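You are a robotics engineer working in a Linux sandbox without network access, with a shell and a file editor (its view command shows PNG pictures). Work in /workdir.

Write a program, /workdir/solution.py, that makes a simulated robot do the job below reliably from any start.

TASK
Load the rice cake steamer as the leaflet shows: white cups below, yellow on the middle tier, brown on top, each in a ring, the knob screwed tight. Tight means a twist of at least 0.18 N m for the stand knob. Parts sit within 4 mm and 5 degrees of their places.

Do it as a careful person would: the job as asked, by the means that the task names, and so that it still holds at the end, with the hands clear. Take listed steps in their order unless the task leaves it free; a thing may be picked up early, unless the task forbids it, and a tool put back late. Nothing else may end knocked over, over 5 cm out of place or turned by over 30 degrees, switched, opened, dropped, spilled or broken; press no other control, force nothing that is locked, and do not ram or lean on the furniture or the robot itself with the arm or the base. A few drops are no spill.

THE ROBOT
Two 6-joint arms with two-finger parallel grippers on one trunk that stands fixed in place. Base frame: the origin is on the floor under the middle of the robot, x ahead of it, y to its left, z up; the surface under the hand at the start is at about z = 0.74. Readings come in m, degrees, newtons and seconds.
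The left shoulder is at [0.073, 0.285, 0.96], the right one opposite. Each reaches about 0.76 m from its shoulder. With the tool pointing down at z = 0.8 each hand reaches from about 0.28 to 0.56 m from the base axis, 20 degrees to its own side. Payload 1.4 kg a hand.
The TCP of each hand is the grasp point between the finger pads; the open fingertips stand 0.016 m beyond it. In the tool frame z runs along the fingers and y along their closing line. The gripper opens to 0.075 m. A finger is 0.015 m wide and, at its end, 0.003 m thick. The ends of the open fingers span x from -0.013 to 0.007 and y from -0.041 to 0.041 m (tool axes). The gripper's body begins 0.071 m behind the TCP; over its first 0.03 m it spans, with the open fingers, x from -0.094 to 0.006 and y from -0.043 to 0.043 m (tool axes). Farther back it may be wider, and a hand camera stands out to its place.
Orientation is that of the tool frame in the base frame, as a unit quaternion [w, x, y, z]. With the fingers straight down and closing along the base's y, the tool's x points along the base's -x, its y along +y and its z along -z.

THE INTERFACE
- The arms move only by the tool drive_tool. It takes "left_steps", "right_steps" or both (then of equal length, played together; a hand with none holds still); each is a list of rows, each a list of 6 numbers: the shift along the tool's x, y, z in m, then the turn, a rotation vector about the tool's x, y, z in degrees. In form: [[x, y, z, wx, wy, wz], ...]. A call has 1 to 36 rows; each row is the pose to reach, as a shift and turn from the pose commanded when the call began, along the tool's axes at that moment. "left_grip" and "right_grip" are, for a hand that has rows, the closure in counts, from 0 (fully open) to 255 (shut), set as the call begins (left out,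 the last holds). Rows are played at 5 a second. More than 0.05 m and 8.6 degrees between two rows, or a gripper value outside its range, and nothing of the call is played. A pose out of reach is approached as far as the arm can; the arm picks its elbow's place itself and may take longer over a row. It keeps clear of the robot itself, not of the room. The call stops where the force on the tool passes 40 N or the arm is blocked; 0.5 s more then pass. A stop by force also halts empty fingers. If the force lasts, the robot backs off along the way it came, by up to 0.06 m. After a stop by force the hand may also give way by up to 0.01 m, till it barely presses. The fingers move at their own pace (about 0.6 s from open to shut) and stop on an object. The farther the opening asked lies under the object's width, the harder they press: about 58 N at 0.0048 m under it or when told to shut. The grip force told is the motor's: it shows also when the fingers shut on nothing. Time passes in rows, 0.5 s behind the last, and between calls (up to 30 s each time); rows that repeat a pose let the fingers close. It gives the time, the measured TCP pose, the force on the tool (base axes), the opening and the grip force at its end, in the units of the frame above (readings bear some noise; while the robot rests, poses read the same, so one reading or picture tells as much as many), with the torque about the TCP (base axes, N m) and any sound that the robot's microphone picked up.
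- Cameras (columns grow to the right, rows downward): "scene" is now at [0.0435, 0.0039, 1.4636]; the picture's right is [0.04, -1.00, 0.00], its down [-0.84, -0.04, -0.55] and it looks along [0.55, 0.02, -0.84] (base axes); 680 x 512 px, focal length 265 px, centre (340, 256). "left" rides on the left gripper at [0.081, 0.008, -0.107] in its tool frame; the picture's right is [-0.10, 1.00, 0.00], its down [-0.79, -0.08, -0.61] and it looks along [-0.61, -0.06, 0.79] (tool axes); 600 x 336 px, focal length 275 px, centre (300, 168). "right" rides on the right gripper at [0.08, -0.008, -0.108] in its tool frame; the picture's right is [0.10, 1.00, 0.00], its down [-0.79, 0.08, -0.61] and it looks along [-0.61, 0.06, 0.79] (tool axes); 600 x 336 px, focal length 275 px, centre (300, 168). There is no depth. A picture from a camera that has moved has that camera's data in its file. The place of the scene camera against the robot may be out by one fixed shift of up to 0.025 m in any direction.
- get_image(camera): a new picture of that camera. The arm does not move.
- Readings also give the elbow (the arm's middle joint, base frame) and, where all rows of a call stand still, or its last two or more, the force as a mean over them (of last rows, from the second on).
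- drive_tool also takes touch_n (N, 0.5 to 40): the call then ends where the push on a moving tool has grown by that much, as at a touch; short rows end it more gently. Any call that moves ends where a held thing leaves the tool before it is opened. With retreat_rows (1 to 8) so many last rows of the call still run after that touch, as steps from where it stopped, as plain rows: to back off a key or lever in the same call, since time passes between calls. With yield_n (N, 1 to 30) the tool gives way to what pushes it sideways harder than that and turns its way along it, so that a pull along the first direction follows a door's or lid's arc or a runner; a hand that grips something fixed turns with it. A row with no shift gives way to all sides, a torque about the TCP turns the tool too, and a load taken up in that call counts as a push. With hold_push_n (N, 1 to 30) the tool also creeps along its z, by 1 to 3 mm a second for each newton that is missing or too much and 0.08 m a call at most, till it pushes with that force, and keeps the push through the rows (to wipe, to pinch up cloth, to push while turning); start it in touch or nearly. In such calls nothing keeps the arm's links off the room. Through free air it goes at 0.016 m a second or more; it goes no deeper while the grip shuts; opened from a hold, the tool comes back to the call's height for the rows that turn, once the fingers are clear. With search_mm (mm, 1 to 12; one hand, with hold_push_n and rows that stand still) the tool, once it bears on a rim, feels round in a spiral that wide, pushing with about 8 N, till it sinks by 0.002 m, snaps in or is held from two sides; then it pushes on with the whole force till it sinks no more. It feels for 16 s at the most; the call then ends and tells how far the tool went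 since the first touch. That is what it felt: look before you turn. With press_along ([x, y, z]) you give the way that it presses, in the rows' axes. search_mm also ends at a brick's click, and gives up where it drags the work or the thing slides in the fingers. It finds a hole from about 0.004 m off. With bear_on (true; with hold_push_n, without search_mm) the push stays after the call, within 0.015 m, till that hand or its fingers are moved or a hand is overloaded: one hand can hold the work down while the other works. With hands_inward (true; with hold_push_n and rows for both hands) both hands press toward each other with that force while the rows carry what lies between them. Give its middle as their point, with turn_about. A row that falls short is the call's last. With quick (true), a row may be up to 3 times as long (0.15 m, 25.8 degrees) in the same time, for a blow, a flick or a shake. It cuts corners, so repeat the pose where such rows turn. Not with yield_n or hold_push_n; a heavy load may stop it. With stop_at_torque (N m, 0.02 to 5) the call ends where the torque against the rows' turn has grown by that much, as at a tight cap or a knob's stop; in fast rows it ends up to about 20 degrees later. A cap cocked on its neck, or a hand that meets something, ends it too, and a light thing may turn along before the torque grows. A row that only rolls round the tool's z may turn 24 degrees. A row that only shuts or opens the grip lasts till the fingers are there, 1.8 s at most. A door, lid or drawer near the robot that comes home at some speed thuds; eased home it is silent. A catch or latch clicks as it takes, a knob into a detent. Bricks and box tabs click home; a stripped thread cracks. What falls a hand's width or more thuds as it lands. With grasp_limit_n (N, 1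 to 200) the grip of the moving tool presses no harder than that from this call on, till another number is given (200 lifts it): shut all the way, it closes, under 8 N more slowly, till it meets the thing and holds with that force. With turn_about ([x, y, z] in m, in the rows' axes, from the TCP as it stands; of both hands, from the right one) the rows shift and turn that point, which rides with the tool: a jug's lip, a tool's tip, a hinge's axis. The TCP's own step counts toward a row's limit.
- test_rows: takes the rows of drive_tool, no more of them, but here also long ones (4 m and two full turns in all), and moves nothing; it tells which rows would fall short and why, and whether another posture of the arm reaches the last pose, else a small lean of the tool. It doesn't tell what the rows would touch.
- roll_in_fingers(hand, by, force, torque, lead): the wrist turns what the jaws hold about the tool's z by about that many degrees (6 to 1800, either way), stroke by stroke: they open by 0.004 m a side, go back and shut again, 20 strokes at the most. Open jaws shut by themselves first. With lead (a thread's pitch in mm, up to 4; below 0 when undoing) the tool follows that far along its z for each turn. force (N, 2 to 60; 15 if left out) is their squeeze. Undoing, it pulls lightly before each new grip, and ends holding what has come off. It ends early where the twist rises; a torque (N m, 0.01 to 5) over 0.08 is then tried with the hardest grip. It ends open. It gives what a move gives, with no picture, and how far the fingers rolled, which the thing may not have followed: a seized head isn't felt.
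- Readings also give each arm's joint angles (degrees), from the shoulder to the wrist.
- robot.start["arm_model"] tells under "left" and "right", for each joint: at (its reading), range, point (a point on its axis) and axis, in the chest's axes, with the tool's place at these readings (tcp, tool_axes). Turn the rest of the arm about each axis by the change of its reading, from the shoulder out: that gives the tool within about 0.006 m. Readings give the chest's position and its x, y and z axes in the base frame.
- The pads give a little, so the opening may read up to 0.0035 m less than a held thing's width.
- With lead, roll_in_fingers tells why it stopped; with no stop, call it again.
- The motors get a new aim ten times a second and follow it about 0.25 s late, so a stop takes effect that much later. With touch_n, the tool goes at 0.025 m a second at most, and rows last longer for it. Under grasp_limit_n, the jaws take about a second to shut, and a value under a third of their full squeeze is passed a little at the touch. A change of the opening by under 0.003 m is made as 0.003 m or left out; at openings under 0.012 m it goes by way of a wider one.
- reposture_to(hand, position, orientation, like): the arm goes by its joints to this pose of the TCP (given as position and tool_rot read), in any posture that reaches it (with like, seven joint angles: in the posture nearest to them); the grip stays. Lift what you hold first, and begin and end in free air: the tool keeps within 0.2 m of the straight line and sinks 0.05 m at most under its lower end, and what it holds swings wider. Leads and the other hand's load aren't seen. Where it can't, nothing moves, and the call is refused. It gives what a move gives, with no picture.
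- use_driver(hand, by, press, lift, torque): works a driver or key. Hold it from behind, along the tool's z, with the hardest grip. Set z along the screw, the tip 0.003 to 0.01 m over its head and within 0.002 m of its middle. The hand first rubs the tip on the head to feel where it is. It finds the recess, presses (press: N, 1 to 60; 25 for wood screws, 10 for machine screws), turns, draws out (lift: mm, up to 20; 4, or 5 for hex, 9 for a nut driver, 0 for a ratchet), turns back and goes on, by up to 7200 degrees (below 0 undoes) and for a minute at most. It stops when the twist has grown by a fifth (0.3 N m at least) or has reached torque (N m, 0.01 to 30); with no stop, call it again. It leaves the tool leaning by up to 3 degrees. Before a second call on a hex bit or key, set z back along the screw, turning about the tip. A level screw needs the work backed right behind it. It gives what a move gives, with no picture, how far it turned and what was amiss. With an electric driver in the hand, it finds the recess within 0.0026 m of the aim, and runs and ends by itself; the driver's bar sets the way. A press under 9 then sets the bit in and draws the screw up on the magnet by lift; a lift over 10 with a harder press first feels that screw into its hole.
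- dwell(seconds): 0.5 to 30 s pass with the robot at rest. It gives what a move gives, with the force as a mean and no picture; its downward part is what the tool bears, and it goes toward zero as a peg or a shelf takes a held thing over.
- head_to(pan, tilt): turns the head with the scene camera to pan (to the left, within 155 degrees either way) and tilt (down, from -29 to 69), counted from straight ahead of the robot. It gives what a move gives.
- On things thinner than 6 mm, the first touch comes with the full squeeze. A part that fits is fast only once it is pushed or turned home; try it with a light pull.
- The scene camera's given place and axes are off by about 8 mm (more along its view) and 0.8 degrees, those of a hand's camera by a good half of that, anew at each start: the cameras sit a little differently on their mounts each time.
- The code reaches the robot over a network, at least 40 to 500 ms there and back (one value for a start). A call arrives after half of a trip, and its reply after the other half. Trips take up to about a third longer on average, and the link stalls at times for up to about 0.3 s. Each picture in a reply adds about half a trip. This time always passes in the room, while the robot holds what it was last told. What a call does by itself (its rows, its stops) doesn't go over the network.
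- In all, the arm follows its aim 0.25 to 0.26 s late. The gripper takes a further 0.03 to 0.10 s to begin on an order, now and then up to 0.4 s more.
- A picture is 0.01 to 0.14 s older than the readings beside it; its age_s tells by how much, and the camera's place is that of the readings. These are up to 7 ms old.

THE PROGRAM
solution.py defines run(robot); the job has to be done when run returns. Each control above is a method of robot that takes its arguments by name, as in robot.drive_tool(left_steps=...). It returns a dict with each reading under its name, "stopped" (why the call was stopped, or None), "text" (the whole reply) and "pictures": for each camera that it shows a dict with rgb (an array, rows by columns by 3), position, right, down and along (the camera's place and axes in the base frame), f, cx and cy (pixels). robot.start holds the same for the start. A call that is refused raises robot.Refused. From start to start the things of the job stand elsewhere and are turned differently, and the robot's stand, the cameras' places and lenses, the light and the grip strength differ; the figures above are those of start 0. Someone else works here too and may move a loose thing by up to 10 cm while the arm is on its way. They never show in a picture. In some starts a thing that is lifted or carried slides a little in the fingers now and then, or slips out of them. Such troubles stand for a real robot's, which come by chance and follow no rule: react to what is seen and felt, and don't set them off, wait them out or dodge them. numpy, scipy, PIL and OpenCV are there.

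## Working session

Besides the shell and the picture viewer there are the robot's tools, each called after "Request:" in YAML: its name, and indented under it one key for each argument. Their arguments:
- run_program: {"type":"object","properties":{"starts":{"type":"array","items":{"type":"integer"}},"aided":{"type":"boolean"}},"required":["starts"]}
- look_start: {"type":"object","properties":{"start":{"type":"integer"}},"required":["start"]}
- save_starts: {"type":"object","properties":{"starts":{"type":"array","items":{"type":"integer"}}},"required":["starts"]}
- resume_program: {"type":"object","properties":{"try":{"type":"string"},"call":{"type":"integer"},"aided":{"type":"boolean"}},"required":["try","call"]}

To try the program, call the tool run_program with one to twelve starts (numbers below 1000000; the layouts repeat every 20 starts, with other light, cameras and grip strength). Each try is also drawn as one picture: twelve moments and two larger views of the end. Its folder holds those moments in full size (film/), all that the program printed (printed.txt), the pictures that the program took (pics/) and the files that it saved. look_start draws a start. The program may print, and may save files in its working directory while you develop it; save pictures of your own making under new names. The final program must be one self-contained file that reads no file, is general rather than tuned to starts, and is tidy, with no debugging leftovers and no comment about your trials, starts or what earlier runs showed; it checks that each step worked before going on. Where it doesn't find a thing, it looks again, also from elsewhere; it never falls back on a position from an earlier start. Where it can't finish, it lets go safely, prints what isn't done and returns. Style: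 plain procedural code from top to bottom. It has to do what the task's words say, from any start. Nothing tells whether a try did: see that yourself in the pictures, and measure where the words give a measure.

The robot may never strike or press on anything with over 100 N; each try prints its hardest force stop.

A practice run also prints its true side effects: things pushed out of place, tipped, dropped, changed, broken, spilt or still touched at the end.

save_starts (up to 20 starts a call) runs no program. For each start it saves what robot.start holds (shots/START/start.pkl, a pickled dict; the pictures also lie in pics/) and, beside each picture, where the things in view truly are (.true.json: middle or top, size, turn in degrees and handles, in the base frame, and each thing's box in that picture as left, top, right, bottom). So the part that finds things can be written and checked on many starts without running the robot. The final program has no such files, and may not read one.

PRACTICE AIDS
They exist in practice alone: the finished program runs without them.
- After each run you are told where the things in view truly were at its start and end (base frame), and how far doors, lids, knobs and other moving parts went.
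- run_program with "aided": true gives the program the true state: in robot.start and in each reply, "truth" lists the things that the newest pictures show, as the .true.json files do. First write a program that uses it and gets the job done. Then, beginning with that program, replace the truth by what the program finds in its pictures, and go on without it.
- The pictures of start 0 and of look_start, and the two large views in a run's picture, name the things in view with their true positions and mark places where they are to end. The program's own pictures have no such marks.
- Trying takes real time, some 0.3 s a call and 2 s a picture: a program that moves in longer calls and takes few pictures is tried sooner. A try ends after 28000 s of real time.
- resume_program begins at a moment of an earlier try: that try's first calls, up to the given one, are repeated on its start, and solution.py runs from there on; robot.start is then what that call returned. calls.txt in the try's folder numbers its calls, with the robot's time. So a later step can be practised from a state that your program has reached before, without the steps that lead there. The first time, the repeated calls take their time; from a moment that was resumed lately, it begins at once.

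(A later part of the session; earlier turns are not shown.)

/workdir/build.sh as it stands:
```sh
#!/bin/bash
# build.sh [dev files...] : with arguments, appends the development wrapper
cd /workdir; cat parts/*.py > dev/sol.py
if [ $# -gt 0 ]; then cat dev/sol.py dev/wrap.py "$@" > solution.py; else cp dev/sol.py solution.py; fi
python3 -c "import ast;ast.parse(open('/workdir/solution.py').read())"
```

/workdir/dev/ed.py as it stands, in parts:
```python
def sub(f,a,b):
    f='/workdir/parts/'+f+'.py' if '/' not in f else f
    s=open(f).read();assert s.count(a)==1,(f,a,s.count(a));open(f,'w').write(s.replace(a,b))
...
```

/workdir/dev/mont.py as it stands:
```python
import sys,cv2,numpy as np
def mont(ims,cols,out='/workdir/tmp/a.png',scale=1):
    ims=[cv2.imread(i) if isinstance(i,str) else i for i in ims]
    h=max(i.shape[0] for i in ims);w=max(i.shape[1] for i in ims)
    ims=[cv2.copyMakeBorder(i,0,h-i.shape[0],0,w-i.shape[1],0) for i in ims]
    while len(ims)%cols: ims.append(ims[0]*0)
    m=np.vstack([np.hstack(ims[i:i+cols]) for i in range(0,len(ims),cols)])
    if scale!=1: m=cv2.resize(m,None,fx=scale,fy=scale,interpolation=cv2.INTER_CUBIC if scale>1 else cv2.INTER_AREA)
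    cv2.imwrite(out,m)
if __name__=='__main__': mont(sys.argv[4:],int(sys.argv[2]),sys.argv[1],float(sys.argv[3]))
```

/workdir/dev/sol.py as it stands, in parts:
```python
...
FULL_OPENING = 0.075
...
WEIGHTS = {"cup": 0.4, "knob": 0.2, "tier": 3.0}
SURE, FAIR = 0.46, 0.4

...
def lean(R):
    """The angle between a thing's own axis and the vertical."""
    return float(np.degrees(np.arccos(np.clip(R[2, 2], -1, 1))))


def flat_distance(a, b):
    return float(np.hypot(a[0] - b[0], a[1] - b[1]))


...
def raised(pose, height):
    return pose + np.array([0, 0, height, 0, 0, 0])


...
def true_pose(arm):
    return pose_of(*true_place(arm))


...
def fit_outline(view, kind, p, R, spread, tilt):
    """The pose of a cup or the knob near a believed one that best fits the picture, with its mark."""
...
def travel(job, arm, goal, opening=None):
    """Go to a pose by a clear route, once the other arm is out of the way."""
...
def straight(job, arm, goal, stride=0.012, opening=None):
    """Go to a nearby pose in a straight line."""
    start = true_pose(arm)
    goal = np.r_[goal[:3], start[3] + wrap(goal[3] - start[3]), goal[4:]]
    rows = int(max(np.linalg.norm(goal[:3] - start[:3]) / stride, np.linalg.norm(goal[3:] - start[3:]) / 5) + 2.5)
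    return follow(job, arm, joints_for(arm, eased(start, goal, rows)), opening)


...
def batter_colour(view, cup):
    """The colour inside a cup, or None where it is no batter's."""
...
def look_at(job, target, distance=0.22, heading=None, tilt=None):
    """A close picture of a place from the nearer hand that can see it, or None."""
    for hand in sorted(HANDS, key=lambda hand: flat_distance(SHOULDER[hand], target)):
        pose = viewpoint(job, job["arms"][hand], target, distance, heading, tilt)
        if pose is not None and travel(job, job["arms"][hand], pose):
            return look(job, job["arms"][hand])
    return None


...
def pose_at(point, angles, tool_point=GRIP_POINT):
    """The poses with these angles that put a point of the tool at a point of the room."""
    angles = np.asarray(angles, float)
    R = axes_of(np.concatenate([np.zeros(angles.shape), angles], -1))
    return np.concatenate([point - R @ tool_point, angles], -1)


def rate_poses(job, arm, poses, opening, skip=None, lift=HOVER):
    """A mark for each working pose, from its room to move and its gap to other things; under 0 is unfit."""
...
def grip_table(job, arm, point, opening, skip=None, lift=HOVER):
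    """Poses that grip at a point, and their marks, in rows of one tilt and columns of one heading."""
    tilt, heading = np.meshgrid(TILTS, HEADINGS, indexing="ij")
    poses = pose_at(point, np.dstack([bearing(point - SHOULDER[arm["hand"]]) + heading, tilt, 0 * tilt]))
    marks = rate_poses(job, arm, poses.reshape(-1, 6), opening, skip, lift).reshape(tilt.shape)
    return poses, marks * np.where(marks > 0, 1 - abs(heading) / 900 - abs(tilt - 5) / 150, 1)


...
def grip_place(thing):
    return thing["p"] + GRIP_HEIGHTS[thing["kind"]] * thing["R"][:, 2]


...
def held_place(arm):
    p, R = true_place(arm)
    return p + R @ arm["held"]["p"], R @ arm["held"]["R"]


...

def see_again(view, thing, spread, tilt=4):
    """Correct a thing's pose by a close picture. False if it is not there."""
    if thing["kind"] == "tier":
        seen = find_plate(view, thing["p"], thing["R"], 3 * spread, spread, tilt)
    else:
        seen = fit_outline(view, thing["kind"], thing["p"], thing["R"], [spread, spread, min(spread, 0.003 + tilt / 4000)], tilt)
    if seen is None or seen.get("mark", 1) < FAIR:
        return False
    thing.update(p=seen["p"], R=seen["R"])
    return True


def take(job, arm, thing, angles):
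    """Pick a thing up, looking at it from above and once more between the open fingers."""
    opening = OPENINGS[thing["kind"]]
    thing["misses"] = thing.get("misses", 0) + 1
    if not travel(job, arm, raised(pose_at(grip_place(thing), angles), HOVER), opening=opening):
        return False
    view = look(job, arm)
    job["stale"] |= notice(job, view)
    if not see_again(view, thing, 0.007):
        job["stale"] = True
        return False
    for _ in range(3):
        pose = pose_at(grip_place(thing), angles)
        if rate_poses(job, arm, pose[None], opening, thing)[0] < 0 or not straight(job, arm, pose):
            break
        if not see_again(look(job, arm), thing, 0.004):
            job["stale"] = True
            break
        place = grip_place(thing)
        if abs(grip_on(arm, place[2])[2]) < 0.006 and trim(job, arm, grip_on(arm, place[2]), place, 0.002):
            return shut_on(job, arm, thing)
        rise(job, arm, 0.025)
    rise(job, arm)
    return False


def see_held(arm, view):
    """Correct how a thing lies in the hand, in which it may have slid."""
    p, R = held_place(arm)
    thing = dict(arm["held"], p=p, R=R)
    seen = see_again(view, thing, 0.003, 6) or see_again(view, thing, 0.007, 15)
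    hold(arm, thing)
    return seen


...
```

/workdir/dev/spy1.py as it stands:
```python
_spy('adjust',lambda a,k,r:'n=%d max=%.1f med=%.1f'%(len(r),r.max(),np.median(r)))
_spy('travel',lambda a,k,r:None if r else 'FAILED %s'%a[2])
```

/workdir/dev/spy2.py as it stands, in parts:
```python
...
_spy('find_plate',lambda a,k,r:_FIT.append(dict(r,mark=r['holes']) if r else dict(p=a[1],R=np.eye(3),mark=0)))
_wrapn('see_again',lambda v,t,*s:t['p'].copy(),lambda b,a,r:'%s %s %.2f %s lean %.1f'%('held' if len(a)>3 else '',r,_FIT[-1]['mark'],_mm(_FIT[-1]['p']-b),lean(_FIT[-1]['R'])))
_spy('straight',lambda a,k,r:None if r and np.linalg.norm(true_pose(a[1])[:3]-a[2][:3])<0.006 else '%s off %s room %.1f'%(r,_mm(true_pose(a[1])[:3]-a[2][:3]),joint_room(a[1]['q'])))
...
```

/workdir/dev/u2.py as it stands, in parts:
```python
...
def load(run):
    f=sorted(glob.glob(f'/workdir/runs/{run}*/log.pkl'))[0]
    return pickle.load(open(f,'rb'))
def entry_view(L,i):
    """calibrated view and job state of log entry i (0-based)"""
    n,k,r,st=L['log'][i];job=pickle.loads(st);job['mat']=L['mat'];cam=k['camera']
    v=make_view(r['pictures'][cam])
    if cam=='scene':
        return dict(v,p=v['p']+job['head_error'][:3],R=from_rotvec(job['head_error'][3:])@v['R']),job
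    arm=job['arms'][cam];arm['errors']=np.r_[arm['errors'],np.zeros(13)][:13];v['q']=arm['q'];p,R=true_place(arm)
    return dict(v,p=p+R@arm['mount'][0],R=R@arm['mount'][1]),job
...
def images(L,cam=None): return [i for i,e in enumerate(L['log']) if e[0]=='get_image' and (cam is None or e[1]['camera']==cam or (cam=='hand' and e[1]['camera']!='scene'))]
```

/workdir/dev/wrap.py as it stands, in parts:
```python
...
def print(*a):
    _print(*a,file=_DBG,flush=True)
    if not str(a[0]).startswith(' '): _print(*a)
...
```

```bash
cd /workdir; cat dev/u2.py dev/crops.py dev/t30.py dev/ed.py; grep -n "plan_move\|FAILED\|held" runs/026_start36/debug.txt | cut -c1-170 | head -70
```

```text
import sys,pickle,glob,json,cv2,numpy as np
sys.path.insert(0,'/workdir/dev')
from mont import mont
from sol import *
np.set_printoptions(precision=4,suppress=True,linewidth=170)
def load(run):
    f=sorted(glob.glob(f'/workdir/runs/{run}*/log.pkl'))[0]
    return pickle.load(open(f,'rb'))
def entry_view(L,i):
    """calibrated view and job state of log entry i (0-based)"""
    n,k,r,st=L['log'][i];job=pickle.loads(st);job['mat']=L['mat'];cam=k['camera']
    v=make_view(r['pictures'][cam])
    if cam=='scene':
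        return dict(v,p=v['p']+job['head_error'][:3],R=from_rotvec(job['head_error'][3:])@v['R']),job
    arm=job['arms'][cam];arm['errors']=np.r_[arm['errors'],np.zeros(13)][:13];v['q']=arm['q'];p,R=true_place(arm)
    return dict(v,p=p+R@arm['mount'][0],R=R@arm['mount'][1]),job
def bgr(v): return np.clip(v['rgb'],0,255).astype(np.uint8)[...,::-1].copy()
def images(L,cam=None): return [i for i,e in enumerate(L['log']) if e[0]=='get_image' and (cam is None or e[1]['camera']==cam or (cam=='hand' and e[1]['camera']!='scene'))]
# crops.py run idx... : crops around the picture's middle (indices as printed in debug.txt)
from u2 import *
L=load(sys.argv[1]);ims=[]
for i in map(int,sys.argv[2:]):
    v,jb=entry_view(L,i-1);a=bgr(v)[20:260,170:450];a=cv2.resize(a,None,fx=1.35,fy=1.35,interpolation=cv2.INTER_CUBIC);cv2.putText(a,str(i),(5,20),0,0.6,(0,255,0),2);ims.append(a)
mont(ims,4)
from u2 import *
L=load('026');ims=[]
for i in images(L):
    if i>690 and i<900: continue
    v,job=entry_view(L,i)
    T=[t for t in L['log'][i][2]['truth'] if 'cup' in t['name'] and 60<t['tilt']<100 and t['centre'][2]>0.7]
    for t in T:
        P=np.array(t['centre']);u=project(v,P);d=np.linalg.norm(v['p']-P);w=int(v['f']*0.06/d);H,W=v['rgb'].shape[:2]
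        if w<u[0]<W-w and w<u[1]<H-w and (d<0.36 or 'q' not in v):
            x,y=u.astype(int);a=cv2.resize(bgr(v)[y-w:y+w,x-w:x+w],(170,170),interpolation=cv2.INTER_CUBIC);cv2.putText(a,'%d %.2f'%(i+1,d),(3,14),0,0.45,(0,255,0),1);ims.append(a)
            if len(ims)==1: print(t)
print(len(ims));mont(ims[::max(1,len(ims)//28)][:28],7)
def sub(f,a,b):
    f='/workdir/parts/'+f+'.py' if '/' not in f else f
    s=open(f).read();assert s.count(a)==1,(f,a,s.count(a));open(f,'w').write(s.replace(a,b))
def cut(f,a,b,new):
    """replace from a up to (not including) b; b=None: to the end"""
    f='/workdir/parts/'+f+'.py';s=open(f).read();assert s.count(a)==1,(f,a,s.count(a));i=s.index(a)
    j=len(s) if b is None else s.index(b,i+1);open(f,'w').write(s[:i]+new+s[j:])
5:  [42] plan_move left white [ 0.402 -0.05   0.778] take [-46.  15.] leave [-63.  15.] ring 3 (0.4s)
9:  [54] drive_tool stopped in row 5 (left hand): the held thing left the tool; the commanded pose is now the measured one ['stopped in row 5 (left hand): the held thing 
10:  [54] travel FAILED [  0.5506   0.0653   0.8395 -63.4009  15.       0.    ] (0.2s)
11:  [54] put_in_ring FAILED (0.2s)
16:  [219] plan_move left white [ 0.399 -0.07   0.778] take [-63.  15.] leave [-26.  15.] ring 3 (0.5s)
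18:  [224] take FAILED (1.6s)
23:  [436] plan_move left white [ 0.397 -0.212  0.778] take [-49.  40.] leave [-22.  40.] ring 1 (0.3s)
27:  [449] drive_tool stopped in row 8 (left hand): the held thing left the tool; the commanded pose is now the measured one ['stopped in row 8 (left hand): the held thin
28:  [449] travel FAILED [  0.4763   0.1338   0.8381 -21.7781  40.       0.    ] (0.4s)
29:  [449] put_in_ring FAILED (0.4s)
37:  [670] plan_move left white [ 0.426 -0.112  0.779] take [-33.  15.] leave [-26.  15.] ring 3 (0.5s)
41:  [685] see_again held False 0.30 [-0.2  0.9  0.3] lean 4.2
42:  [685] see_again held False 0.30 [-0.4  1.   0.6] lean 4.3
43:  [685] put_in_ring FAILED (0.1s)
44:  [688] see_again held False 0.36 [ 0.4  0.1 -0.5] lean 3.4
45:  [688] see_again held False 0.37 [ 0.2  0.1 -0.7] lean 3.5
46:  [688] put_in_ring FAILED (0.1s)
48:  [693] plan_move left white [ 0.382 -0.098  0.778] take [-118.   15.] leave [-26.  15.] ring 3 (0.6s)
51:  [697] take FAILED (0.8s)
57:  [921] plan_move right white [ 0.586 -0.126  0.778] take [56. 40.] leave [41. 40.] ring 2 (0.2s)
65:  [941] see_again held True 0.46 [ 0.1  0.4 -1.3] lean 1.7
73:  [951] plan_move right white [ 0.6   -0.21   0.778] take [-28.  20.] leave [43. 20.] ring None (0.2s)
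85:  [984] plan_move left white [ 0.358 -0.028  0.778] take [-55.  15.] leave [-26.  15.] ring 3 (0.2s)
89:  [999] see_again held True 0.44 [ 0.6 -0.7  0.2] lean 3.5
93:  [1006] see_again held False 0.35 [ 0.2  0.3 -0.3] lean 8.3
94:  [1006] see_again held False 0.35 [ 0.2  0.3 -0.3] lean 8.2
95:  [1006] put_in_ring FAILED (0.4s)
96:  [1010] see_again held False 0.37 [-0.3  0.4  0.2] lean 8.3
97:  [1010] see_again held False 0.37 [ 1.3 -1.4 -1. ] lean 6.5
98:  [1010] put_in_ring FAILED (0.1s)
100:  [1015] plan_move left white [0.428 0.194 0.778] take [-16.  15.] leave [-26.  15.] ring 3 (0.2s)
104:  [1028] see_again held False 0.39 [ 0.2 -0.3  0.8] lean 3.1
105:  [1028] see_again held False 0.40 [ 2.1 -1.9 -0.8] lean 4.7
106:  [1028] put_in_ring FAILED (0.4s)
107:  [1031] see_again held False 0.37 [ 0.2 -0.3  0.8] lean 2.7
108:  [1031] see_again held False 0.38 [ 1.6 -1.4 -0.3] lean 3.8
109:  [1031] put_in_ring FAILED (0.1s)
111:  [1036] plan_move left white [0.427 0.193 0.778] take [-16.  15.] leave [-26.  15.] ring 3 (0.2s)
115:  [1046] drive_tool stopped in row 6 (left hand): the held thing left the tool; the commanded pose is now the measured one ['stopped in row 6 (left hand): the held th
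117:  [1046] take FAILED (0.8s)
124:  [1264] plan_move left white [0.438 0.19  0.778] take [-24.  15.] leave [-26.  15.] ring 3 (0.2s)
128:  [1278] see_again held False 0.37 [ 0.1 -0.3  1.1] lean 2.5
129:  [1278] see_again held False 0.37 [ 0.1 -0.3  1.1] lean 2.5
130:  [1278] put_in_ring FAILED (0.5s)
131:  [1281] see_again held False 0.38 [ 0.7 -1.1  0.1] lean 1.7
132:  [1281] see_again held False 0.38 [ 1.3 -1.6 -0.5] lean 2.1
133:  [1281] put_in_ring FAILED (0.2s)
135:  [1286] plan_move left white [0.378 0.123 0.778] take [-29.  15.] leave [-26.  15.] ring 3 (0.2s)
139:  [1299] see_again held True 0.43 [-0.3  0.   1.3] lean 2.1
145:  [1308] plan_move None (0.0s)
151:  [1515] plan_move None (0.0s)
```

```bash
cd /workdir/dev; cat mont.py; python3 crops.py 026 685 688 941 999 1006 1028 1278 1299; ls -t /workdir/tmp | head -3
```

```text
import sys,cv2,numpy as np
def mont(ims,cols,out='/workdir/tmp/a.png',scale=1):
    ims=[cv2.imread(i) if isinstance(i,str) else i for i in ims]
    h=max(i.shape[0] for i in ims);w=max(i.shape[1] for i in ims)
    ims=[cv2.copyMakeBorder(i,0,h-i.shape[0],0,w-i.shape[1],0) for i in ims]
    while len(ims)%cols: ims.append(ims[0]*0)
    m=np.vstack([np.hstack(ims[i:i+cols]) for i in range(0,len(ims),cols)])
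    if scale!=1: m=cv2.resize(m,None,fx=scale,fy=scale,interpolation=cv2.INTER_CUBIC if scale>1 else cv2.INTER_AREA)
    cv2.imwrite(out,m)
if __name__=='__main__': mont(sys.argv[4:],int(sys.argv[2]),sys.argv[1],float(sys.argv[3]))
a.png
b.png
g_014_start28.pkl
```

View /workdir/tmp/a.png

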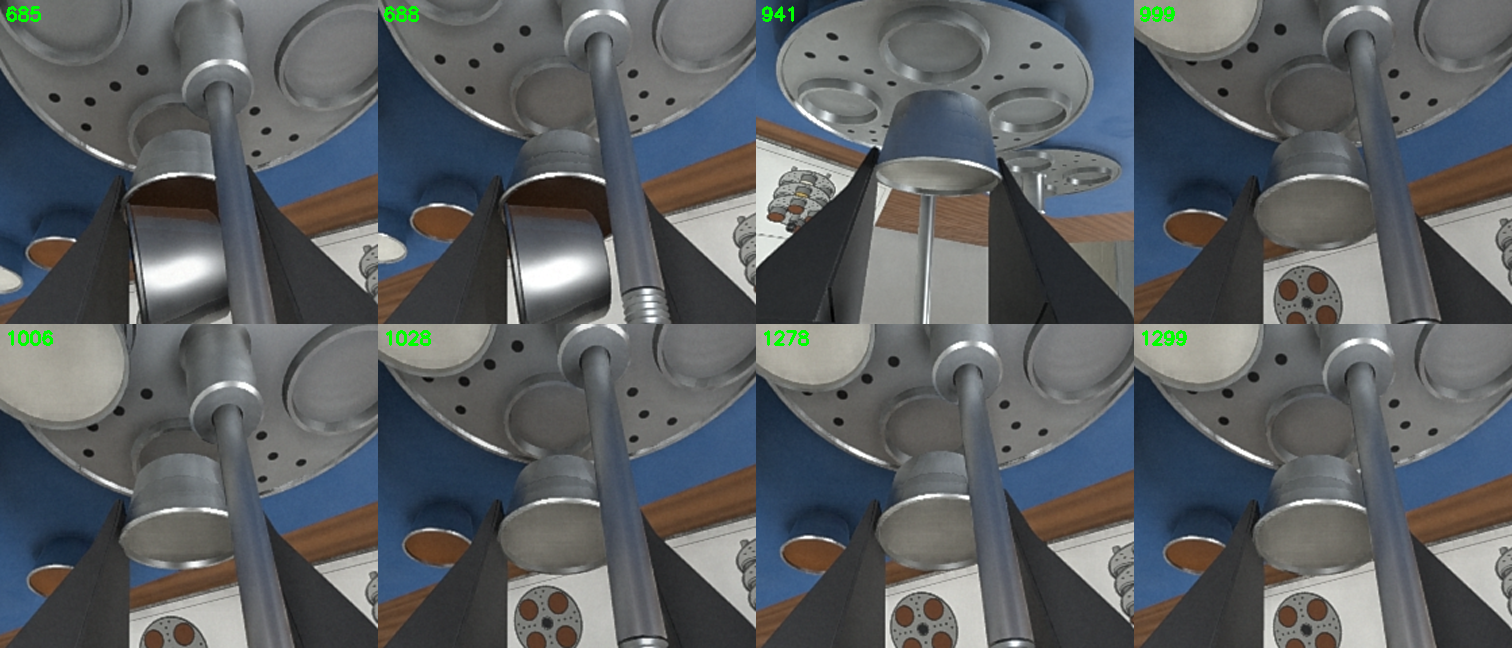

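```bash
cd /workdir/dev; cat > t32.py <<'E'
from u2 import *
for run in sys.argv[1:]:
  L=load(run)
  for i in images(L,'hand'):
    v,job=entry_view(L,i);arm=job['arms'][L['log'][i][1]['camera']]
    if arm['held'] is None or arm['held']['kind']!='cup': continue
    p,R=held_place(arm)
    T=L['log'][i][2]['truth'];st=[t for t in T if 'stand'==t['name'][-5:]]
    if not st: continue
    off=np.r_[job['top']['p'][:2]-st[0]['centre'][:2],0]
    t=min([t for t in T if 'cup' in t['name']],key=lambda t:np.linalg.norm(t['centre']+off-p+[0,0,.014]))
    f=fit_outline(v,'cup',p,R,0.003,6)
    c=f['p']-0.014*f['R'][:,2];c0=p-0.014*R[:,2]
    print(run,i+1,t['name'][:5],'mark %.2f'%f['mark'],'err',((c-t['centre']-off)*1000).round(1),'lean %.1f true %d'%(lean(f['R']),t['tilt']),'| prior',((c0-t['centre']-off)*1000).round(1),'%.1f'%lean(R))
E
python3 t32.py 026
```

```text
026 685 brown mark 0.30 err [4.8 1.7 2.6] lean 4.2 true 2 | prior [4.9 0.2 2.2] 1.8
026 688 brown mark 0.36 err [ 4.7 -0.2  1.4] lean 3.4 true 1 | prior [ 4.2 -0.7  1.8] 1.8
026 941 white mark 0.46 err [ 3.3 -0.5 -2.5] lean 1.7 true 1 | prior [ 3.3 -0.4 -1.1] 1.0
026 999 white mark 0.44 err [4.1 0.4 1.7] lean 3.5 true 0 | prior [2.8 1.5 1.5] 0.3
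026 1006 white mark 0.35 err [10.2 -4.   3.2] lean 8.3 true 9 | prior [12.1 -5.5  3.4] 1.6
026 1010 white mark 0.37 err [ 1.3 -0.4  2.5] lean 8.3 true 9 | prior [ 3.8 -1.9  2.1] 1.6
026 1028 white mark 0.39 err [ 2.  -0.8  2.8] lean 3.1 true 1 | prior [ 1.4 -0.4  2. ] 1.5
026 1031 white mark 0.37 err [ 1.7 -1.3  1.9] lean 2.7 true 0 | prior [ 1.  -0.7  1.1] 0.9
026 1278 white mark 0.37 err [ 6.1 -0.8  2.3] lean 2.5 true 1 | prior [ 5.5 -0.2  1.1] 0.8
026 1281 white mark 0.38 err [ 6.  -2.7  1.3] lean 1.7 true 2 | prior [ 5.1 -1.   1.2] 1.3
026 1299 white mark 0.43 err [ 5.4 -2.7  1.8] lean 2.1 true 1 | prior [ 5.3 -2.5  0.5] 0.4
```

```bash
cd /workdir; cat > /tmp/p.py <<'E'
import sys;sys.path.insert(0,'/workdir/dev')
from ed import *
sub('00_head','SURE, FAIR = 0.46, 0.4','SURE, FAIR, FAINT = 0.46, 0.38, 0.27')
sub('70_cups','def see_again(view, thing, spread, tilt=4):','def see_again(view, thing, spread, tilt=4, least=FAIR):')
sub('70_cups','seen.get("mark", 1) < FAIR:','seen.get("mark", 1) < least:')
sub('70_cups','seen = see_again(view, thing, 0.003, 6) or see_again(view, thing, 0.007, 15)','seen = see_again(view, thing, 0.003, 6, FAINT) or see_again(view, thing, 0.007, 15, FAINT)')
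sub('70_cups','''    if not see_again(view, thing, 0.007):
        job["stale"] = True
        return False
    for _ in range(3):
        pose = pose_at(grip_place(thing), angles)
        if rate_poses(job, arm, pose[None], opening, thing)[0] < 0 or not straight(job, arm, pose):
            break
''','''    if not see_again(view, thing, 0.007) or (thing["kind"] == "cup" and batter_colour(view, thing) not in (None, thing["colour"])):
        job["stale"] = True
        return False
    for _ in range(3):
        pose = pose_at(grip_place(thing), angles)
        if rate_poses(job, arm, pose[None], opening, thing)[0] < 0:
            break
        if flat_distance(true_pose(arm), pose) > 0.008:
            straight(job, arm, raised(pose, 0.03))
        if not straight(job, arm, pose):
            break
''')
sub('60_plan','1 - abs(heading) / 900 - abs(tilt - 5) / 150, 1)','1 - abs(heading) / 900 - abs(tilt - 5) / 150 - 0.3 * (tilt > 35), 1)')
sub('55_find','travel(job, job["arms"][hand], pose):','travel(job, job["arms"][hand], pose, FULL_OPENING):')
E
python3 /tmp/p.py
cat > dev/cap.py <<'E'
_CAP=2600
_tr0=take_readings
def take_readings(job,reply):
    _tr0(job,reply)
    if reply['time_s']>_CAP: raise SystemError('time cap')
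def _stepsave(name):
    f=globals()[name]
    def g(job):
        print(' STEP %s t=%.0f call %d'%(name,job['arms']['left']['reply']['time_s'],len(_LOG)))
        _pk.dump({**{k:v for k,v in job.items() if k!='robot'},'arms':{h:dict(a,reply={k:v for k,v in a['reply'].items() if k!='pictures'}) for h,a in job['arms'].items()}},open('state_%d.pkl'%len(_LOG),'wb'))
        return f(job)
    globals()[name]=g
for _n in ('fill_rings','add_tier','fit_knob'): _stepsave(_n)
E
sed -i "s/lambda v,t,\*s:t\['p'\].copy()/lambda v,t,*s,**k:t['p'].copy()/" dev/spy2.py
./build.sh dev/spy1.py dev/spy2.py dev/cap.py
```

```text
(no output)
```

Request:
run_program:
  starts: [41,42,44,48]
  aided: true

```text
start 41: the program ran to its end; ended at 1659 s after 801 calls; force stops 0; side effects: none; picture: runs/029_start41/film.png
truly, at the start (base frame, m): steamer stand middle [0.534, 0.192, 0.829], turned -2.0 degrees; white batter cup middle [0.34, -0.09, 0.764], turned 8.0 degrees; white batter cup middle [0.365, 0.047, 0.764], turned 32.0 degrees; white batter cup middle [0.604, -0.035, 0.764], turned 171.0 degrees; white batter cup middle [0.642, -0.143, 0.764], turned 18.0 degrees; steamer tier middle [0.559, 0.404, 0.771], turned -69.0 degrees; yellow batter cup middle [0.427, -0.208, 0.764], turned -5.0 degrees; yellow batter cup middle [0.496, -0.183, 0.764], turned 91.0 degrees; yellow batter cup middle [0.509, -0.032, 0.764], turned 171.0 degrees; yellow batter cup middle [0.495, -0.103, 0.764], turned 91.0 degrees; steamer tier middle [0.406, 0.536, 0.771], turned -49.0 degrees; brown batter cup middle [0.342, -0.184, 0.764], turned 18.0 degrees; brown batter cup middle [0.363, 0.167, 0.764], turned 152.0 degrees; brown batter cup middle [0.561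, 0.059, 0.764], turned -44.0 degrees; brown batter cup middle [0.398, -0.025, 0.764], turned 91.0 degrees; stand knob middle [0.375, 0.311, 0.762], turned 157.0 degrees
truly, at the end (base frame, m): steamer stand middle [0.507, 0.2, 0.829], turned -4.0 degrees; white batter cup middle [0.469, 0.167, 0.785], turned 127.0 degrees; steamer tier middle [0.507, 0.2, 0.831], turned -94.0 degrees; yellow batter cup middle [0.54, 0.162, 0.827], turned 61.0 degrees; yellow batter cup middle [0.545, 0.235, 0.827], turned -158.0 degrees; yellow batter cup middle [0.428, 0.057, 0.771], turned 41.0 degrees; yellow batter cup middle [0.472, 0.238, 0.827], turned 101.0 degrees; steamer tier middle [0.406, 0.536, 0.771], turned -49.0 degrees; brown batter cup middle [0.342, -0.184, 0.764], turned 18.0 degrees; brown batter cup middle [0.363, 0.168, 0.764], turned 152.0 degrees; brown batter cup middle [0.561, 0.059, 0.764], turned -44.0 degrees; brown batter cup middle [0.398, -0.025, 0.764], turned 91.0 degrees; stand knob middle [0.375, 0.311, 0.762], turned 157.0 degrees
Not done: the yellow cups, the top tier, the brown cups, the knob

start 42: the program ran to its end; ended at 1066 s after 552 calls; force stops 0; side effects: none; picture: runs/029_start42/film.png
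truly, at the start (base frame, m): steamer stand middle [0.365, 0.053, 0.829], turned -90.0 degrees; white batter cup middle [0.232, -0.249, 0.764], turned -62.0 degrees; white batter cup middle [0.224, 0.08, 0.764], turned -98.0 degrees; white batter cup middle [0.44, -0.172, 0.764], turned 90.0 degrees; white batter cup middle [0.446, -0.275, 0.764], turned -169.0 degrees; steamer tier middle [0.42, 0.253, 0.771], turned -70.0 degrees; yellow batter cup middle [0.472, -0.363, 0.764], turned -91.0 degrees; yellow batter cup middle [0.345, -0.332, 0.764], turned 90.0 degrees; yellow batter cup middle [0.344, -0.404, 0.754], turned 22.0 degrees; yellow batter cup middle [0.348, -0.228, 0.764], turned 132.0 degrees; steamer tier middle [0.27, 0.388, 0.771], turned -50.0 degrees; brown batter cup middle [0.213, -0.367, 0.764], turned -13.0 degrees; brown batter cup middle [0.316, -0.118, 0.764], turned 178.0 degrees; brown batter cup middle [0.47, -0.093, 0.764], turned 175.0 degrees; brown batter cup middle [0.21, -0.167, 0.764], turned -144.0 degrees; stand knob middle [0.236, 0.182, 0.762], turned -102.0 degrees
truly, at the end (base frame, m): steamer stand middle [0.365, 0.053, 0.829], turned -90.0 degrees; white batter cup middle [0.4, 0.016, 0.785], turned -175.0 degrees; steamer tier middle [0.365, 0.053, 0.873], turned -86.0 degrees; steamer tier middle [0.365, 0.053, 0.831], turned -178.0 degrees; brown batter cup middle [0.213, -0.367, 0.764], turned -13.0 degrees; brown batter cup middle [0.398, 0.092, 0.869], turned -117.0 degrees; brown batter cup middle [0.33, 0.014, 0.869], turned -163.0 degrees; brown batter cup middle [0.21, -0.167, 0.764], turned -144.0 degrees; stand knob middle [0.236, 0.182, 0.762], turned -102.0 degrees; green napkin middle [0.538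, -0.514, 0.763], its own corners [[0.553, -0.517, 0.741], [0.571, -0.41, 0.741], [0.506, -0.445, 0.754], [0.521, -0.633, 0.741]], 23% lying open
Not done: the brown cups, the knob

start 44: the program ran to its end; ended at 1211 s after 596 calls; force stops 0; side effects: none; picture: runs/029_start44/film.png
truly, at the start (base frame, m): steamer stand middle [0.369, 0.057, 0.829], turned -89.0 degrees; white batter cup middle [0.254, -0.238, 0.764], turned -167.0 degrees; white batter cup middle [0.216, -0.126, 0.764], turned -122.0 degrees; white batter cup middle [0.447, -0.167, 0.764], turned 91.0 degrees; white batter cup middle [0.479, -0.252, 0.764], turned 161.0 degrees; steamer tier middle [0.421, 0.257, 0.771], turned -69.0 degrees; yellow batter cup middle [0.493, -0.331, 0.764], turned 165.0 degrees; yellow batter cup middle [0.355, -0.329, 0.764], turned 91.0 degrees; yellow batter cup middle [0.352, -0.169, 0.764], turned 91.0 degrees; yellow batter cup middle [0.353, -0.249, 0.764], turned 91.0 degrees; steamer tier middle [0.269, 0.39, 0.771], turned -49.0 degrees; brown batter cup middle [0.202, -0.358, 0.764], turned -75.0 degrees; brown batter cup middle [0.214, -0.015, 0.764], turned -129.0 degrees; brown batter cup middle [0.486, -0.079, 0.764], turned -134.0 degrees; brown batter cup middle [0.366, -0.416, 0.754], turned 44.0 degrees; stand knob middle [0.277, 0.172, 0.762], turned 102.0 degrees
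truly, at the end (base frame, m): steamer stand middle [0.369, 0.057, 0.829], turned -89.0 degrees; white batter cup middle [0.405, 0.021, 0.785], turned 153.0 degrees; steamer tier middle [0.369, 0.057, 0.831], turned 91.0 degrees; yellow batter cup middle [0.406, 0.021, 0.827], turned 166.0 degrees; steamer tier middle [0.369, 0.057, 0.873], turned -179.0 degrees; brown batter cup middle [0.332, 0.092, 0.869], turned 99.0 degrees; brown batter cup middle [0.406, 0.02, 0.869], turned -163.0 degrees; brown batter cup middle [0.331, 0.02, 0.869], turned -113.0 degrees; brown batter cup middle [0.404, 0.094, 0.869], turned 113.0 degrees; stand knob middle [0.369, 0.057, 0.906], turned -30.0 degrees; green napkin middle [0.538, -0.514, 0.763], its own corners [[0.553, -0.517, 0.741], [0.571, -0.41, 0.741], [0.506, -0.445, 0.754], [0.521, -0.633, 0.741]], 23% lying open
The steamer is loaded and its knob is tight.

start 48: the program ran to its end; ended at 1276 s after 502 calls; force stops 0; side effects: none; picture: runs/029_start48/film.png
truly, at the start (base frame, m): steamer stand middle [0.415, 0.053, 0.829], turned -90.0 degrees; white batter cup middle [0.249, -0.264, 0.764], turned 155.0 degrees; white batter cup middle [0.269, 0.084, 0.764], turned -131.0 degrees; white batter cup middle [0.49, -0.172, 0.764], turned 90.0 degrees; white batter cup middle [0.49, -0.252, 0.764], turned 90.0 degrees; steamer tier middle [0.47, 0.253, 0.771], turned -70.0 degrees; yellow batter cup middle [0.49, -0.332, 0.764], turned 90.0 degrees; yellow batter cup middle [0.371, -0.347, 0.764], turned -22.0 degrees; yellow batter cup middle [0.395, -0.172, 0.764], turned 90.0 degrees; yellow batter cup middle [0.326, -0.259, 0.764], turned 87.0 degrees; steamer tier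 middle [0.32, 0.388, 0.771], turned -50.0 degrees; brown batter cup middle [0.299, -0.358, 0.764], turned -6.0 degrees; brown batter cup middle [0.398, -0.104, 0.764], turned -84.0 degrees; brown batter cup middle [0.58, -0.289, 0.759], turned -39.0 degrees; brown batter cup middle [0.3, -0.172, 0.764], turned 90.0 degrees; stand knob middle [0.267, 0.009, 0.762], turned 44.0 degrees
truly, at the end (base frame, m): steamer stand middle [0.415, 0.053, 0.829], turned -90.0 degrees; white batter cup middle [0.25, -0.251, 0.77], turned 102.0 degrees; white batter cup middle [0.377, 0.017, 0.785], turned -172.0 degrees; white batter cup middle [0.452, 0.015, 0.785], turned 75.0 degrees; white batter cup middle [0.377, 0.089, 0.785], turned 179.0 degrees; steamer tier middle [0.47, 0.253, 0.771], turned -70.0 degrees; yellow batter cup middle [0.49, -0.332, 0.764], turned 90.0 degrees; yellow batter cup middle [0.371, -0.347, 0.764], turned -22.0 degrees; yellow batter cup middle [0.395, -0.172, 0.764], turned 90.0 degrees; yellow batter cup middle [0.326, -0.259, 0.764], turned 87.0 degrees; steamer tier middle [0.32, 0.388, 0.771], turned -50.0 degrees; brown batter cup middle [0.299, -0.358, 0.764], turned -6.0 degrees; brown batter cup middle [0.398, -0.104, 0.764], turned -84.0 degrees; brown batter cup middle [0.58, -0.289, 0.759], turned -39.0 degrees; brown batter cup middle [0.3, -0.172, 0.764], turned 90.0 degrees; stand knob middle [0.267, 0.009, 0.762], turned 44.0 degrees
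Not done: the white cups, the middle tier, the yellow cups, the top tier, the brown cups, the knob
```

```bash
cd /workdir; for s in 41 48; do echo "== $s"; grep -n "STEP\|plan_\|FAILED\|left the tool\|survey\|check_ring [FN]\|see_top F\|find_stand" runs/029_start$s/debug.txt | cut -d: -f2- | cut -c1-130; done
```

```text
== 41
 STEP fill_rings t=74 call 40
  [41] survey True n=15 missing [] (4.2s)
  [41] plan_move left white [ 0.34  -0.089  0.778] take [-54.  20.] leave [-46.  20.] ring 3 (0.4s)
  [65] plan_move left white [0.366 0.047 0.778] take [-40.  20.] leave [45. 20.] ring 0 (0.3s)
  [90] plan_move right white [ 0.64  -0.141  0.778] take [15. 30.] leave [45. 30.] ring None (0.2s)
  [109] plan_move left white [0.403 0.044 0.778] take [-52.   5.] leave [89.  5.] ring 1 (0.3s)
  [134] plan_move right white [ 0.603 -0.037  0.777] take [26. 35.] leave [47. 35.] ring 2 (0.1s)
  [160] put_in_ring FAILED (0.7s)
  [174] put_in_ring FAILED (0.6s)
  [179] plan_move left white [0.428 0.093 0.778] take [-29.   5.] leave [-93.   5.] ring 2 (0.2s)
  [211] see_top False [0. 0. 0.] -0.0
 STEP add_tier t=390 call 211
  [211] plan_tier left [0.558 0.406 0.753] take [-101.  -30.] leave [-125.  -30.] (0.1s)
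 STEP fill_rings t=442 call 241
  [241] plan_move left yellow [ 0.506 -0.03   0.778] take [-44.  25.] leave [20. 25.] ring 2 (0.2s)
  [264] plan_move left yellow [ 0.495 -0.102  0.778] take [-43.  30.] leave [-39.  30.] ring 1 (0.2s)
  [282] plan_move right yellow [ 0.428 -0.21   0.779] take [14.  5.] leave [45.  5.] ring None (0.2s)
  [299] plan_move left yellow [0.404 0.043 0.778] take [-52.  20.] leave [-38.  20.] ring 3 (0.2s)
  [326] plan_move right yellow [ 0.494 -0.181  0.778] take [15.  5.] leave [45.  5.] ring None (2.3s)
  [342] plan_move left yellow [0.405 0.045 0.778] take [-52.  20.] leave [22. 20.] ring 0 (0.1s)
  [358] see_top False [0. 0. 0.] 0.0
  [362] find_stand True (0.1s)
  [362] put_in_ring FAILED (0.7s)
  [367] put_in_ring FAILED (0.3s)
  [373] plan_move left yellow [0.548 0.337 0.778] take [-71.  20.] leave [37. 20.] ring 0 (0.0s)
  [390] see_top False [0. 0. 0.] -0.0
  [393] find_stand True (0.1s)
  [393] put_in_ring FAILED (0.5s)
  [409] see_top False [0. 0. 0.] -0.0
  [409] check_ring None 0.16 [ 4.  -1.4  8.5] lean 0.5 (0.1s)
  [409] check_ring None 0.12 [-0.1  8.5  1.2] lean 6.1 (0.0s)
  [409] check_ring False 0.61 [-12.9  -0.3  -4.9] lean 6.1 (0.0s)
  [409] check_ring None 0.11 [ 0.5 -3.7  1.5] lean 18.7 (0.0s)
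  [412] check_ring None 0.03 [-0.   0.1  0.9] lean 1.6 (0.1s)
  [415] check_ring False 0.64 [-2.2  4.  -6.5] lean 26.9 (0.1s)
  [415] plan_move left yellow [0.549 0.161 0.837] take [-16.  15.] leave [-16.  15.] ring 3 (0.1s)
  [439] see_top False [0. 0. 0.] 0.0
  [439] plan_move left yellow [0.466 0.169 0.834] take [-100.    0.] leave [-58.   0.] ring None (2.5s)
  [453] plan_move left yellow [0.404 0.052 0.778] take [-43.   5.] leave [-123.    5.] ring 2 (0.1s)
  [456] take FAILED (0.9s)
  [630] survey False n=6 missing ['yellow'] (59.5s)
  [630] plan_move None (0.0s)
  [800] survey False n=6 missing ['yellow'] (60.8s)
  [800] plan_move None (0.0s)
== 48
 STEP fill_rings t=82 call 40
  [44] survey True n=15 missing [] (4.7s)
  [44] plan_move left white [0.27  0.084 0.778] take [-46.   5.] leave [-87.   5.] ring 2 (0.6s)
  [65] plan_move right white [ 0.492 -0.25   0.778] take [7. 5.] leave [96.  5.] ring 1 (0.4s)
  [88] plan_move right white [ 0.49  -0.175  0.778] take [16.  5.] leave [1. 5.] ring 3 (0.3s)
  [117] plan_move right white [ 0.251 -0.264  0.778] take [71. 20.] leave [45. 20.] ring 0 (0.1s)
  [128] drive_tool stopped in row 7 (right hand): the held thing left the tool; the commanded pose is now the measured one ['stopp
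  [128] take FAILED (1.5s)
  [134] survey True n=12 missing [] (5.4s)
  [134] plan_move right white [ 0.24  -0.252  0.778] take [90. 20.] leave [45. 20.] ring 0 (0.1s)
  [141] take FAILED (1.1s)
  [203] travel FAILED [  0.1483  -0.2504   0.9098 -79.992   30.       0.    ] (0.2s)
  [221] travel FAILED [ 0.1006  0.1871  0.9244 47.9052 20.      0.    ] (0.0s)
  [236] travel FAILED [ 0.1396  0.2386  0.9426 80.5377 30.      0.    ] (0.0s)
  [288] travel FAILED [  0.1483  -0.2504   0.9098 -79.992   30.       0.    ] (0.1s)
  [306] travel FAILED [ 0.1006  0.1871  0.9244 47.9052 20.      0.    ] (0.0s)
  [321] travel FAILED [ 0.1396  0.2386  0.9426 80.5377 30.      0.    ] (0.0s)
  [321] survey False n=11 missing ['white'] (67.2s)
  [321] plan_move None (0.0s)
  [379] travel FAILED [  0.1483  -0.2504   0.9098 -79.992   30.       0.    ] (0.1s)
  [397] travel FAILED [ 0.1006  0.1871  0.9244 47.9052 20.      0.    ] (0.0s)
  [412] travel FAILED [ 0.1396  0.2386  0.9426 80.5377 30.      0.    ] (0.0s)
  [464] travel FAILED [  0.1483  -0.2504   0.9098 -79.992   30.       0.    ] (0.2s)
  [483] travel FAILED [ 0.1006  0.1871  0.9244 47.9052 20.      0.    ] (0.0s)
  [498] travel FAILED [ 0.1396  0.2386  0.9426 80.5377 30.      0.    ] (0.0s)
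  [498] survey False n=11 missing ['white'] (62.2s)
  [498] plan_move None (0.0s)
```

View /workdir/runs/029_start44/film.png

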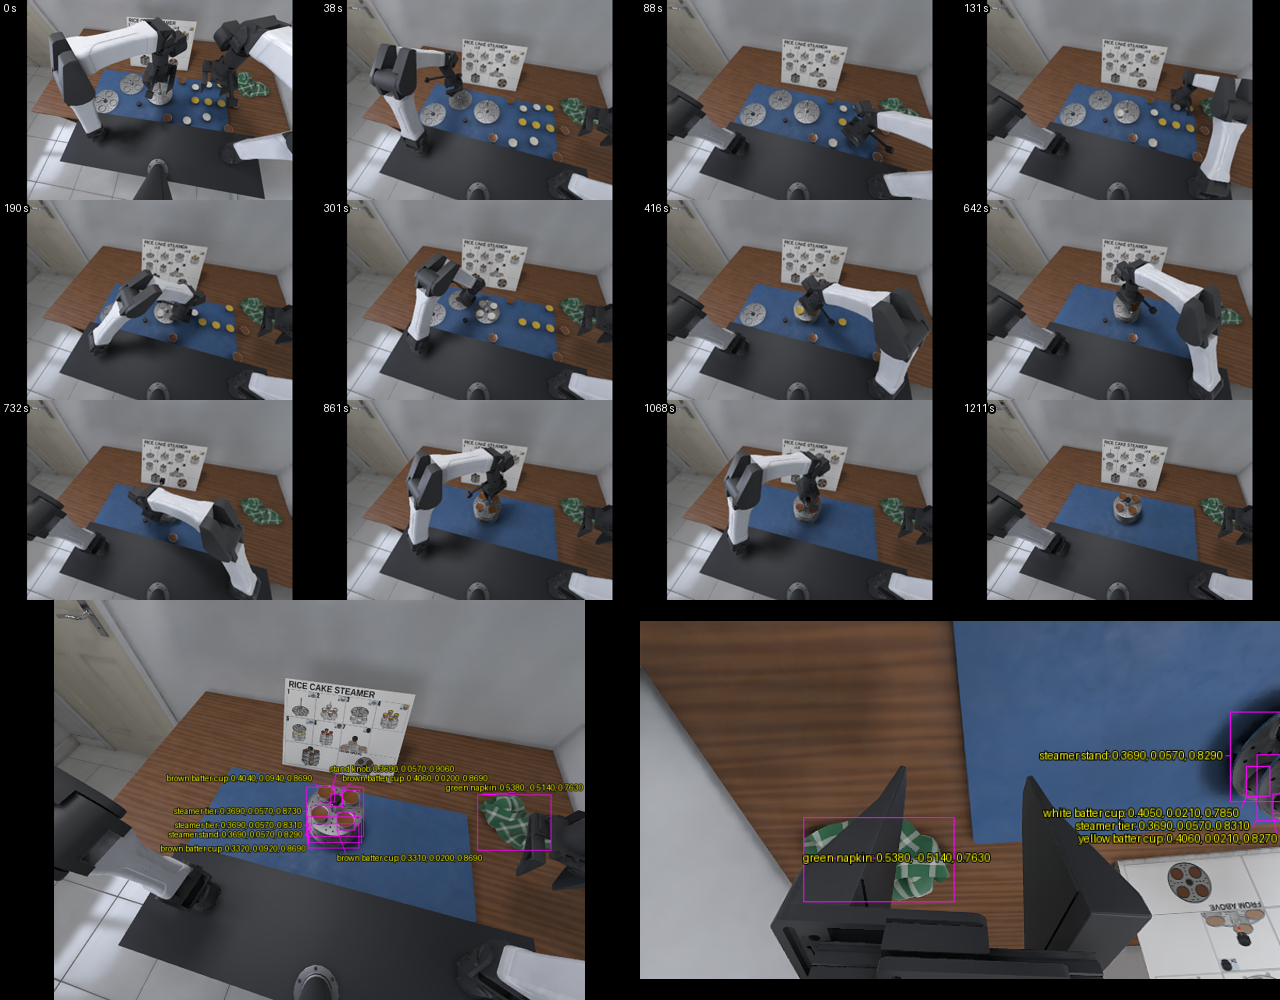

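```bash
cd /workdir; sed -n '/STEP fit_knob/,$p' runs/029_start44/debug.txt | cut -c1-150 | head -60; echo; echo == 42; awk '/STEP fill_rings/{n++} n==3' runs/029_start42/debug.txt | cut -c1-140 | head -90
```

```text
 STEP fit_knob t=828 call 428
  [428] plan_move left knob [0.278 0.173 0.775] take [67.  5.] leave [-38.   5.] ring post (0.1s)
  [432] see_again  True 0.52 [ 0.7  0.6 -2.1] lean 3.3
  [435] see_again  True 0.54 [-0.1  0.4 -0.3] lean 2.9
  [438] trim True n=3 from [-4.8  1.9] z 0.0 to [ 0.2 -0.4]
  [445] see_again held True 0.47 [-0.1 -0.4  0.6] lean 3.1
  [445] see_top True [-1.2 -1.1 -0.3] -0.2
  [447] trim True n=1 from [ 0.1 -1. ] z 6.3 to [-0.1  0.5]
  [449] sink n=2 off [ 1.1 -1.5 -2.1]
  [451] see_again held True 0.47 [ 0.2 -0.3  0.3] lean 3.0
  [451] feel_for_post True (0.4s)
  [451] plan_stroke (array([29.3272, 10.    ,  0.    ]), array([-105.6728,   10.    ,    0.    ])) (0.0s)
  [568] drive_tool stopped in row 5 (left hand): the torque grew by the amount asked; the commanded pose is now the measured one ['stopped in row 5 (l
  [588] tighten 0.46 (0.1s)
  [591] screw_down 0.46 (1.1s)
  [594] see_top True [0.4 0.2 0.4] 0.2
  [594] knob_is_home True (0.2s)
The steamer is loaded and its knob is tight.

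== 42
 STEP fill_rings t=808 call 423
  [423] plan_move left brown [ 0.316 -0.118  0.778] take [-59.   5.] leave [6. 5.] ring 0 (0.3s)
  [426] see_again  True 0.84 [ 0.  -0.1 -0.1] lean 0.4
  [429] see_again  True 0.81 [-0.2 -0.2 -0.8] lean 1.0
  [429] trim True n=0 from [-0.4  1.2] z 0.0 to [-0.4  1.2]
  [435] see_again held True 0.55 [ 0.6 -0.3 -2. ] lean 2.3
  [435] see_top True [-0.6 -0.3 -0.1] 0.1
  [437] trim True n=1 from [ 1.  -1.1] z 7.5 to [-0.9  0.4]
  [438] sink n=1 off [-0.   0.6 -3.4]
  [443] see_top True [-0.3 -0.6  0.1] 1.4
  [443] check_ring True 0.60 [-2.6  0.5  0.4] lean 2.7 (0.1s)
  [443] plan_move right brown [ 0.468 -0.093  0.778] take [27.  5.] leave [49.  5.] ring 2 (0.2s)
  [447] see_again  True 0.76 [ 0.1  0.1 -0.2] lean 0.4
  [450] see_again  True 0.75 [ 0.8 -0.  -1.6] lean 0.7
  [450] trim True n=0 from [0.3 1.2] z 0.0 to [0.3 1.2]
  [453] straight True off [-1.3 -1.7 -6.9] room 33.7 (0.0s)
  [457] see_again held True 0.53 [-0.1  0.4 -0.7] lean 3.0
  [457] see_top True [-1.3  0.8  0.1] 0.2
  [458] trim True n=0 from [0.3 0.3] z 4.6 to [0.3 0.3]
  [459] sink n=1 off [-0.  -0.4 -1.9]
  [463] see_top True [ 1.7 -1.3 -0.3] -0.3
  [463] check_ring True 0.59 [-0.6 -0.4 -0.1] lean 1.5 (0.1s)
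  [463] plan_move right brown [ 0.21  -0.168  0.778] take [19. -5.] leave [-47.  -5.] ring 3 (0.2s)
  [466] see_again  True 0.64 [-0.  0.  0.] lean 0.3
  [469] see_again  False 0.23 [ 1.9  0.4 -3.1] lean 0.5
  [470] take FAILED (0.7s)
  [472] see_top True [-0.2  0.4  0.2] -0.0
  [472] notice fresh (2.9s)
  [472] survey True n=3 missing [] (3.1s)
  [472] plan_move right brown [ 0.209 -0.168  0.778] take [19. -5.] leave [-47.  -5.] ring 3 (0.2s)
  [475] see_again  True 0.68 [ 0.1  0.  -0.2] lean 0.9
  [478] see_again  False 0.22 [-2.1 -0.1 -0.2] lean 2.0
  [479] take FAILED (0.7s)
  [481] see_top True [-0.1 -0.   0.1] -0.0
  [481] notice fresh (3.0s)
  [481] survey True n=3 missing [] (3.2s)
  [481] plan_move right brown [ 0.209 -0.168  0.778] take [19. -5.] leave [-47.  -5.] ring 3 (0.2s)
  [484] see_again  True 0.68 [ 0.   0.1 -0.2] lean 1.1
  [487] see_again  False 0.21 [-0.9 -0.4  0.6] lean 1.5
  [488] take FAILED (0.8s)
  [490] see_top True [-0. -0.  0.] 0.0
  [490] notice fresh (3.1s)
  [490] survey True n=3 missing [] (3.3s)
  [490] plan_move right brown [ 0.209 -0.168  0.778] take [19. -5.] leave [-47.  -5.] ring 3 (0.2s)
  [493] see_again  True 0.70 [ 0.1  0.  -0.2] lean 0.5
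  [496] see_again  False 0.20 [-0.8 -0.  -1.4] lean 1.2
  [497] take FAILED (0.9s)
  [499] see_top True [-0.  0.  0.] 0.0
  [499] notice fresh (3.2s)
  [499] survey True n=3 missing [] (3.3s)
  [499] plan_move right brown [ 0.209 -0.168  0.778] take [19. -5.] leave [-47.  -5.] ring 3 (0.2s)
  [502] see_again  True 0.68 [-0. -0.  0.] lean 1.1
  [505] see_again  False 0.27 [-0.4 -0.2 -0.2] lean 0.4
  [506] take FAILED (0.8s)
  [508] see_top True [ 0. -0. -0.] -0.0
  [508] notice fresh (3.1s)
  [508] survey True n=3 missing [] (3.2s)
  [508] plan_move right brown [ 0.209 -0.168  0.778] take [19. -5.] leave [-47.  -5.] ring 3 (0.2s)
  [511] see_again  True 0.68 [ 0.1  0.  -0.3] lean 0.9
  [514] see_again  False 0.24 [-1.1  0.2  0.2] lean 0.3
  [515] take FAILED (0.7s)
  [517] see_top True [-0.  0.  0.] 0.0
  [517] notice fresh (3.3s)
  [517] survey True n=3 missing [] (3.4s)
  [517] plan_move right brown [ 0.209 -0.168  0.778] take [19. -5.] leave [-47.  -5.] ring 3 (0.2s)
  [520] see_again  True 0.70 [ 0.1  0.1 -0.2] lean 0.9
  [523] see_again  False 0.23 [ 1.   0.  -1.9] lean 1.5
  [524] take FAILED (0.7s)
  [526] see_top True [ 0.  0. -0.] -0.0
  [526] notice fresh (3.2s)
  [526] survey True n=3 missing [] (3.3s)
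  [526] plan_move right brown [ 0.209 -0.168  0.778] take [19. -5.] leave [-47.  -5.] ring 3 (0.2s)
  [529] see_again  True 0.67 [-0.   0.1 -0. ] lean 1.3
  [532] see_again  False 0.23 [-0.4  0.  -0.1] lean 2.0
  [533] take FAILED (0.7s)
  [535] see_top True [-0. -0.  0.] 0.0
  [535] notice fresh (3.0s)
  [535] survey True n=3 missing [] (3.2s)
  [535] plan_move right brown [ 0.209 -0.168  0.778] take [19. -5.] leave [-47.  -5.] ring 3 (0.2s)
  [538] see_again  True 0.73 [ 0.   0.  -0.1] lean 1.4
  [541] see_again  False 0.20 [ 0.3  0.7 -1.1] lean 1.4
  [542] take FAILED (0.7s)
  [544] see_top True [ 0.  0. -0.] 0.0
  [544] notice fresh (2.9s)
  [544] survey True n=3 missing [] (3.0s)
  [544] plan_move right brown [ 0.209 -0.168  0.778] take [19. -5.] leave [-47.  -5.] ring 3 (0.2s)
  [547] see_again  True 0.65 [ 0.1  0.  -0.1] lean 0.2
  [550] see_again  False 0.23 [-1.   0.2 -0.1] lean 0.5
  [551] take FAILED (0.7s)
  [551] fill_rings False (41.7s)
```

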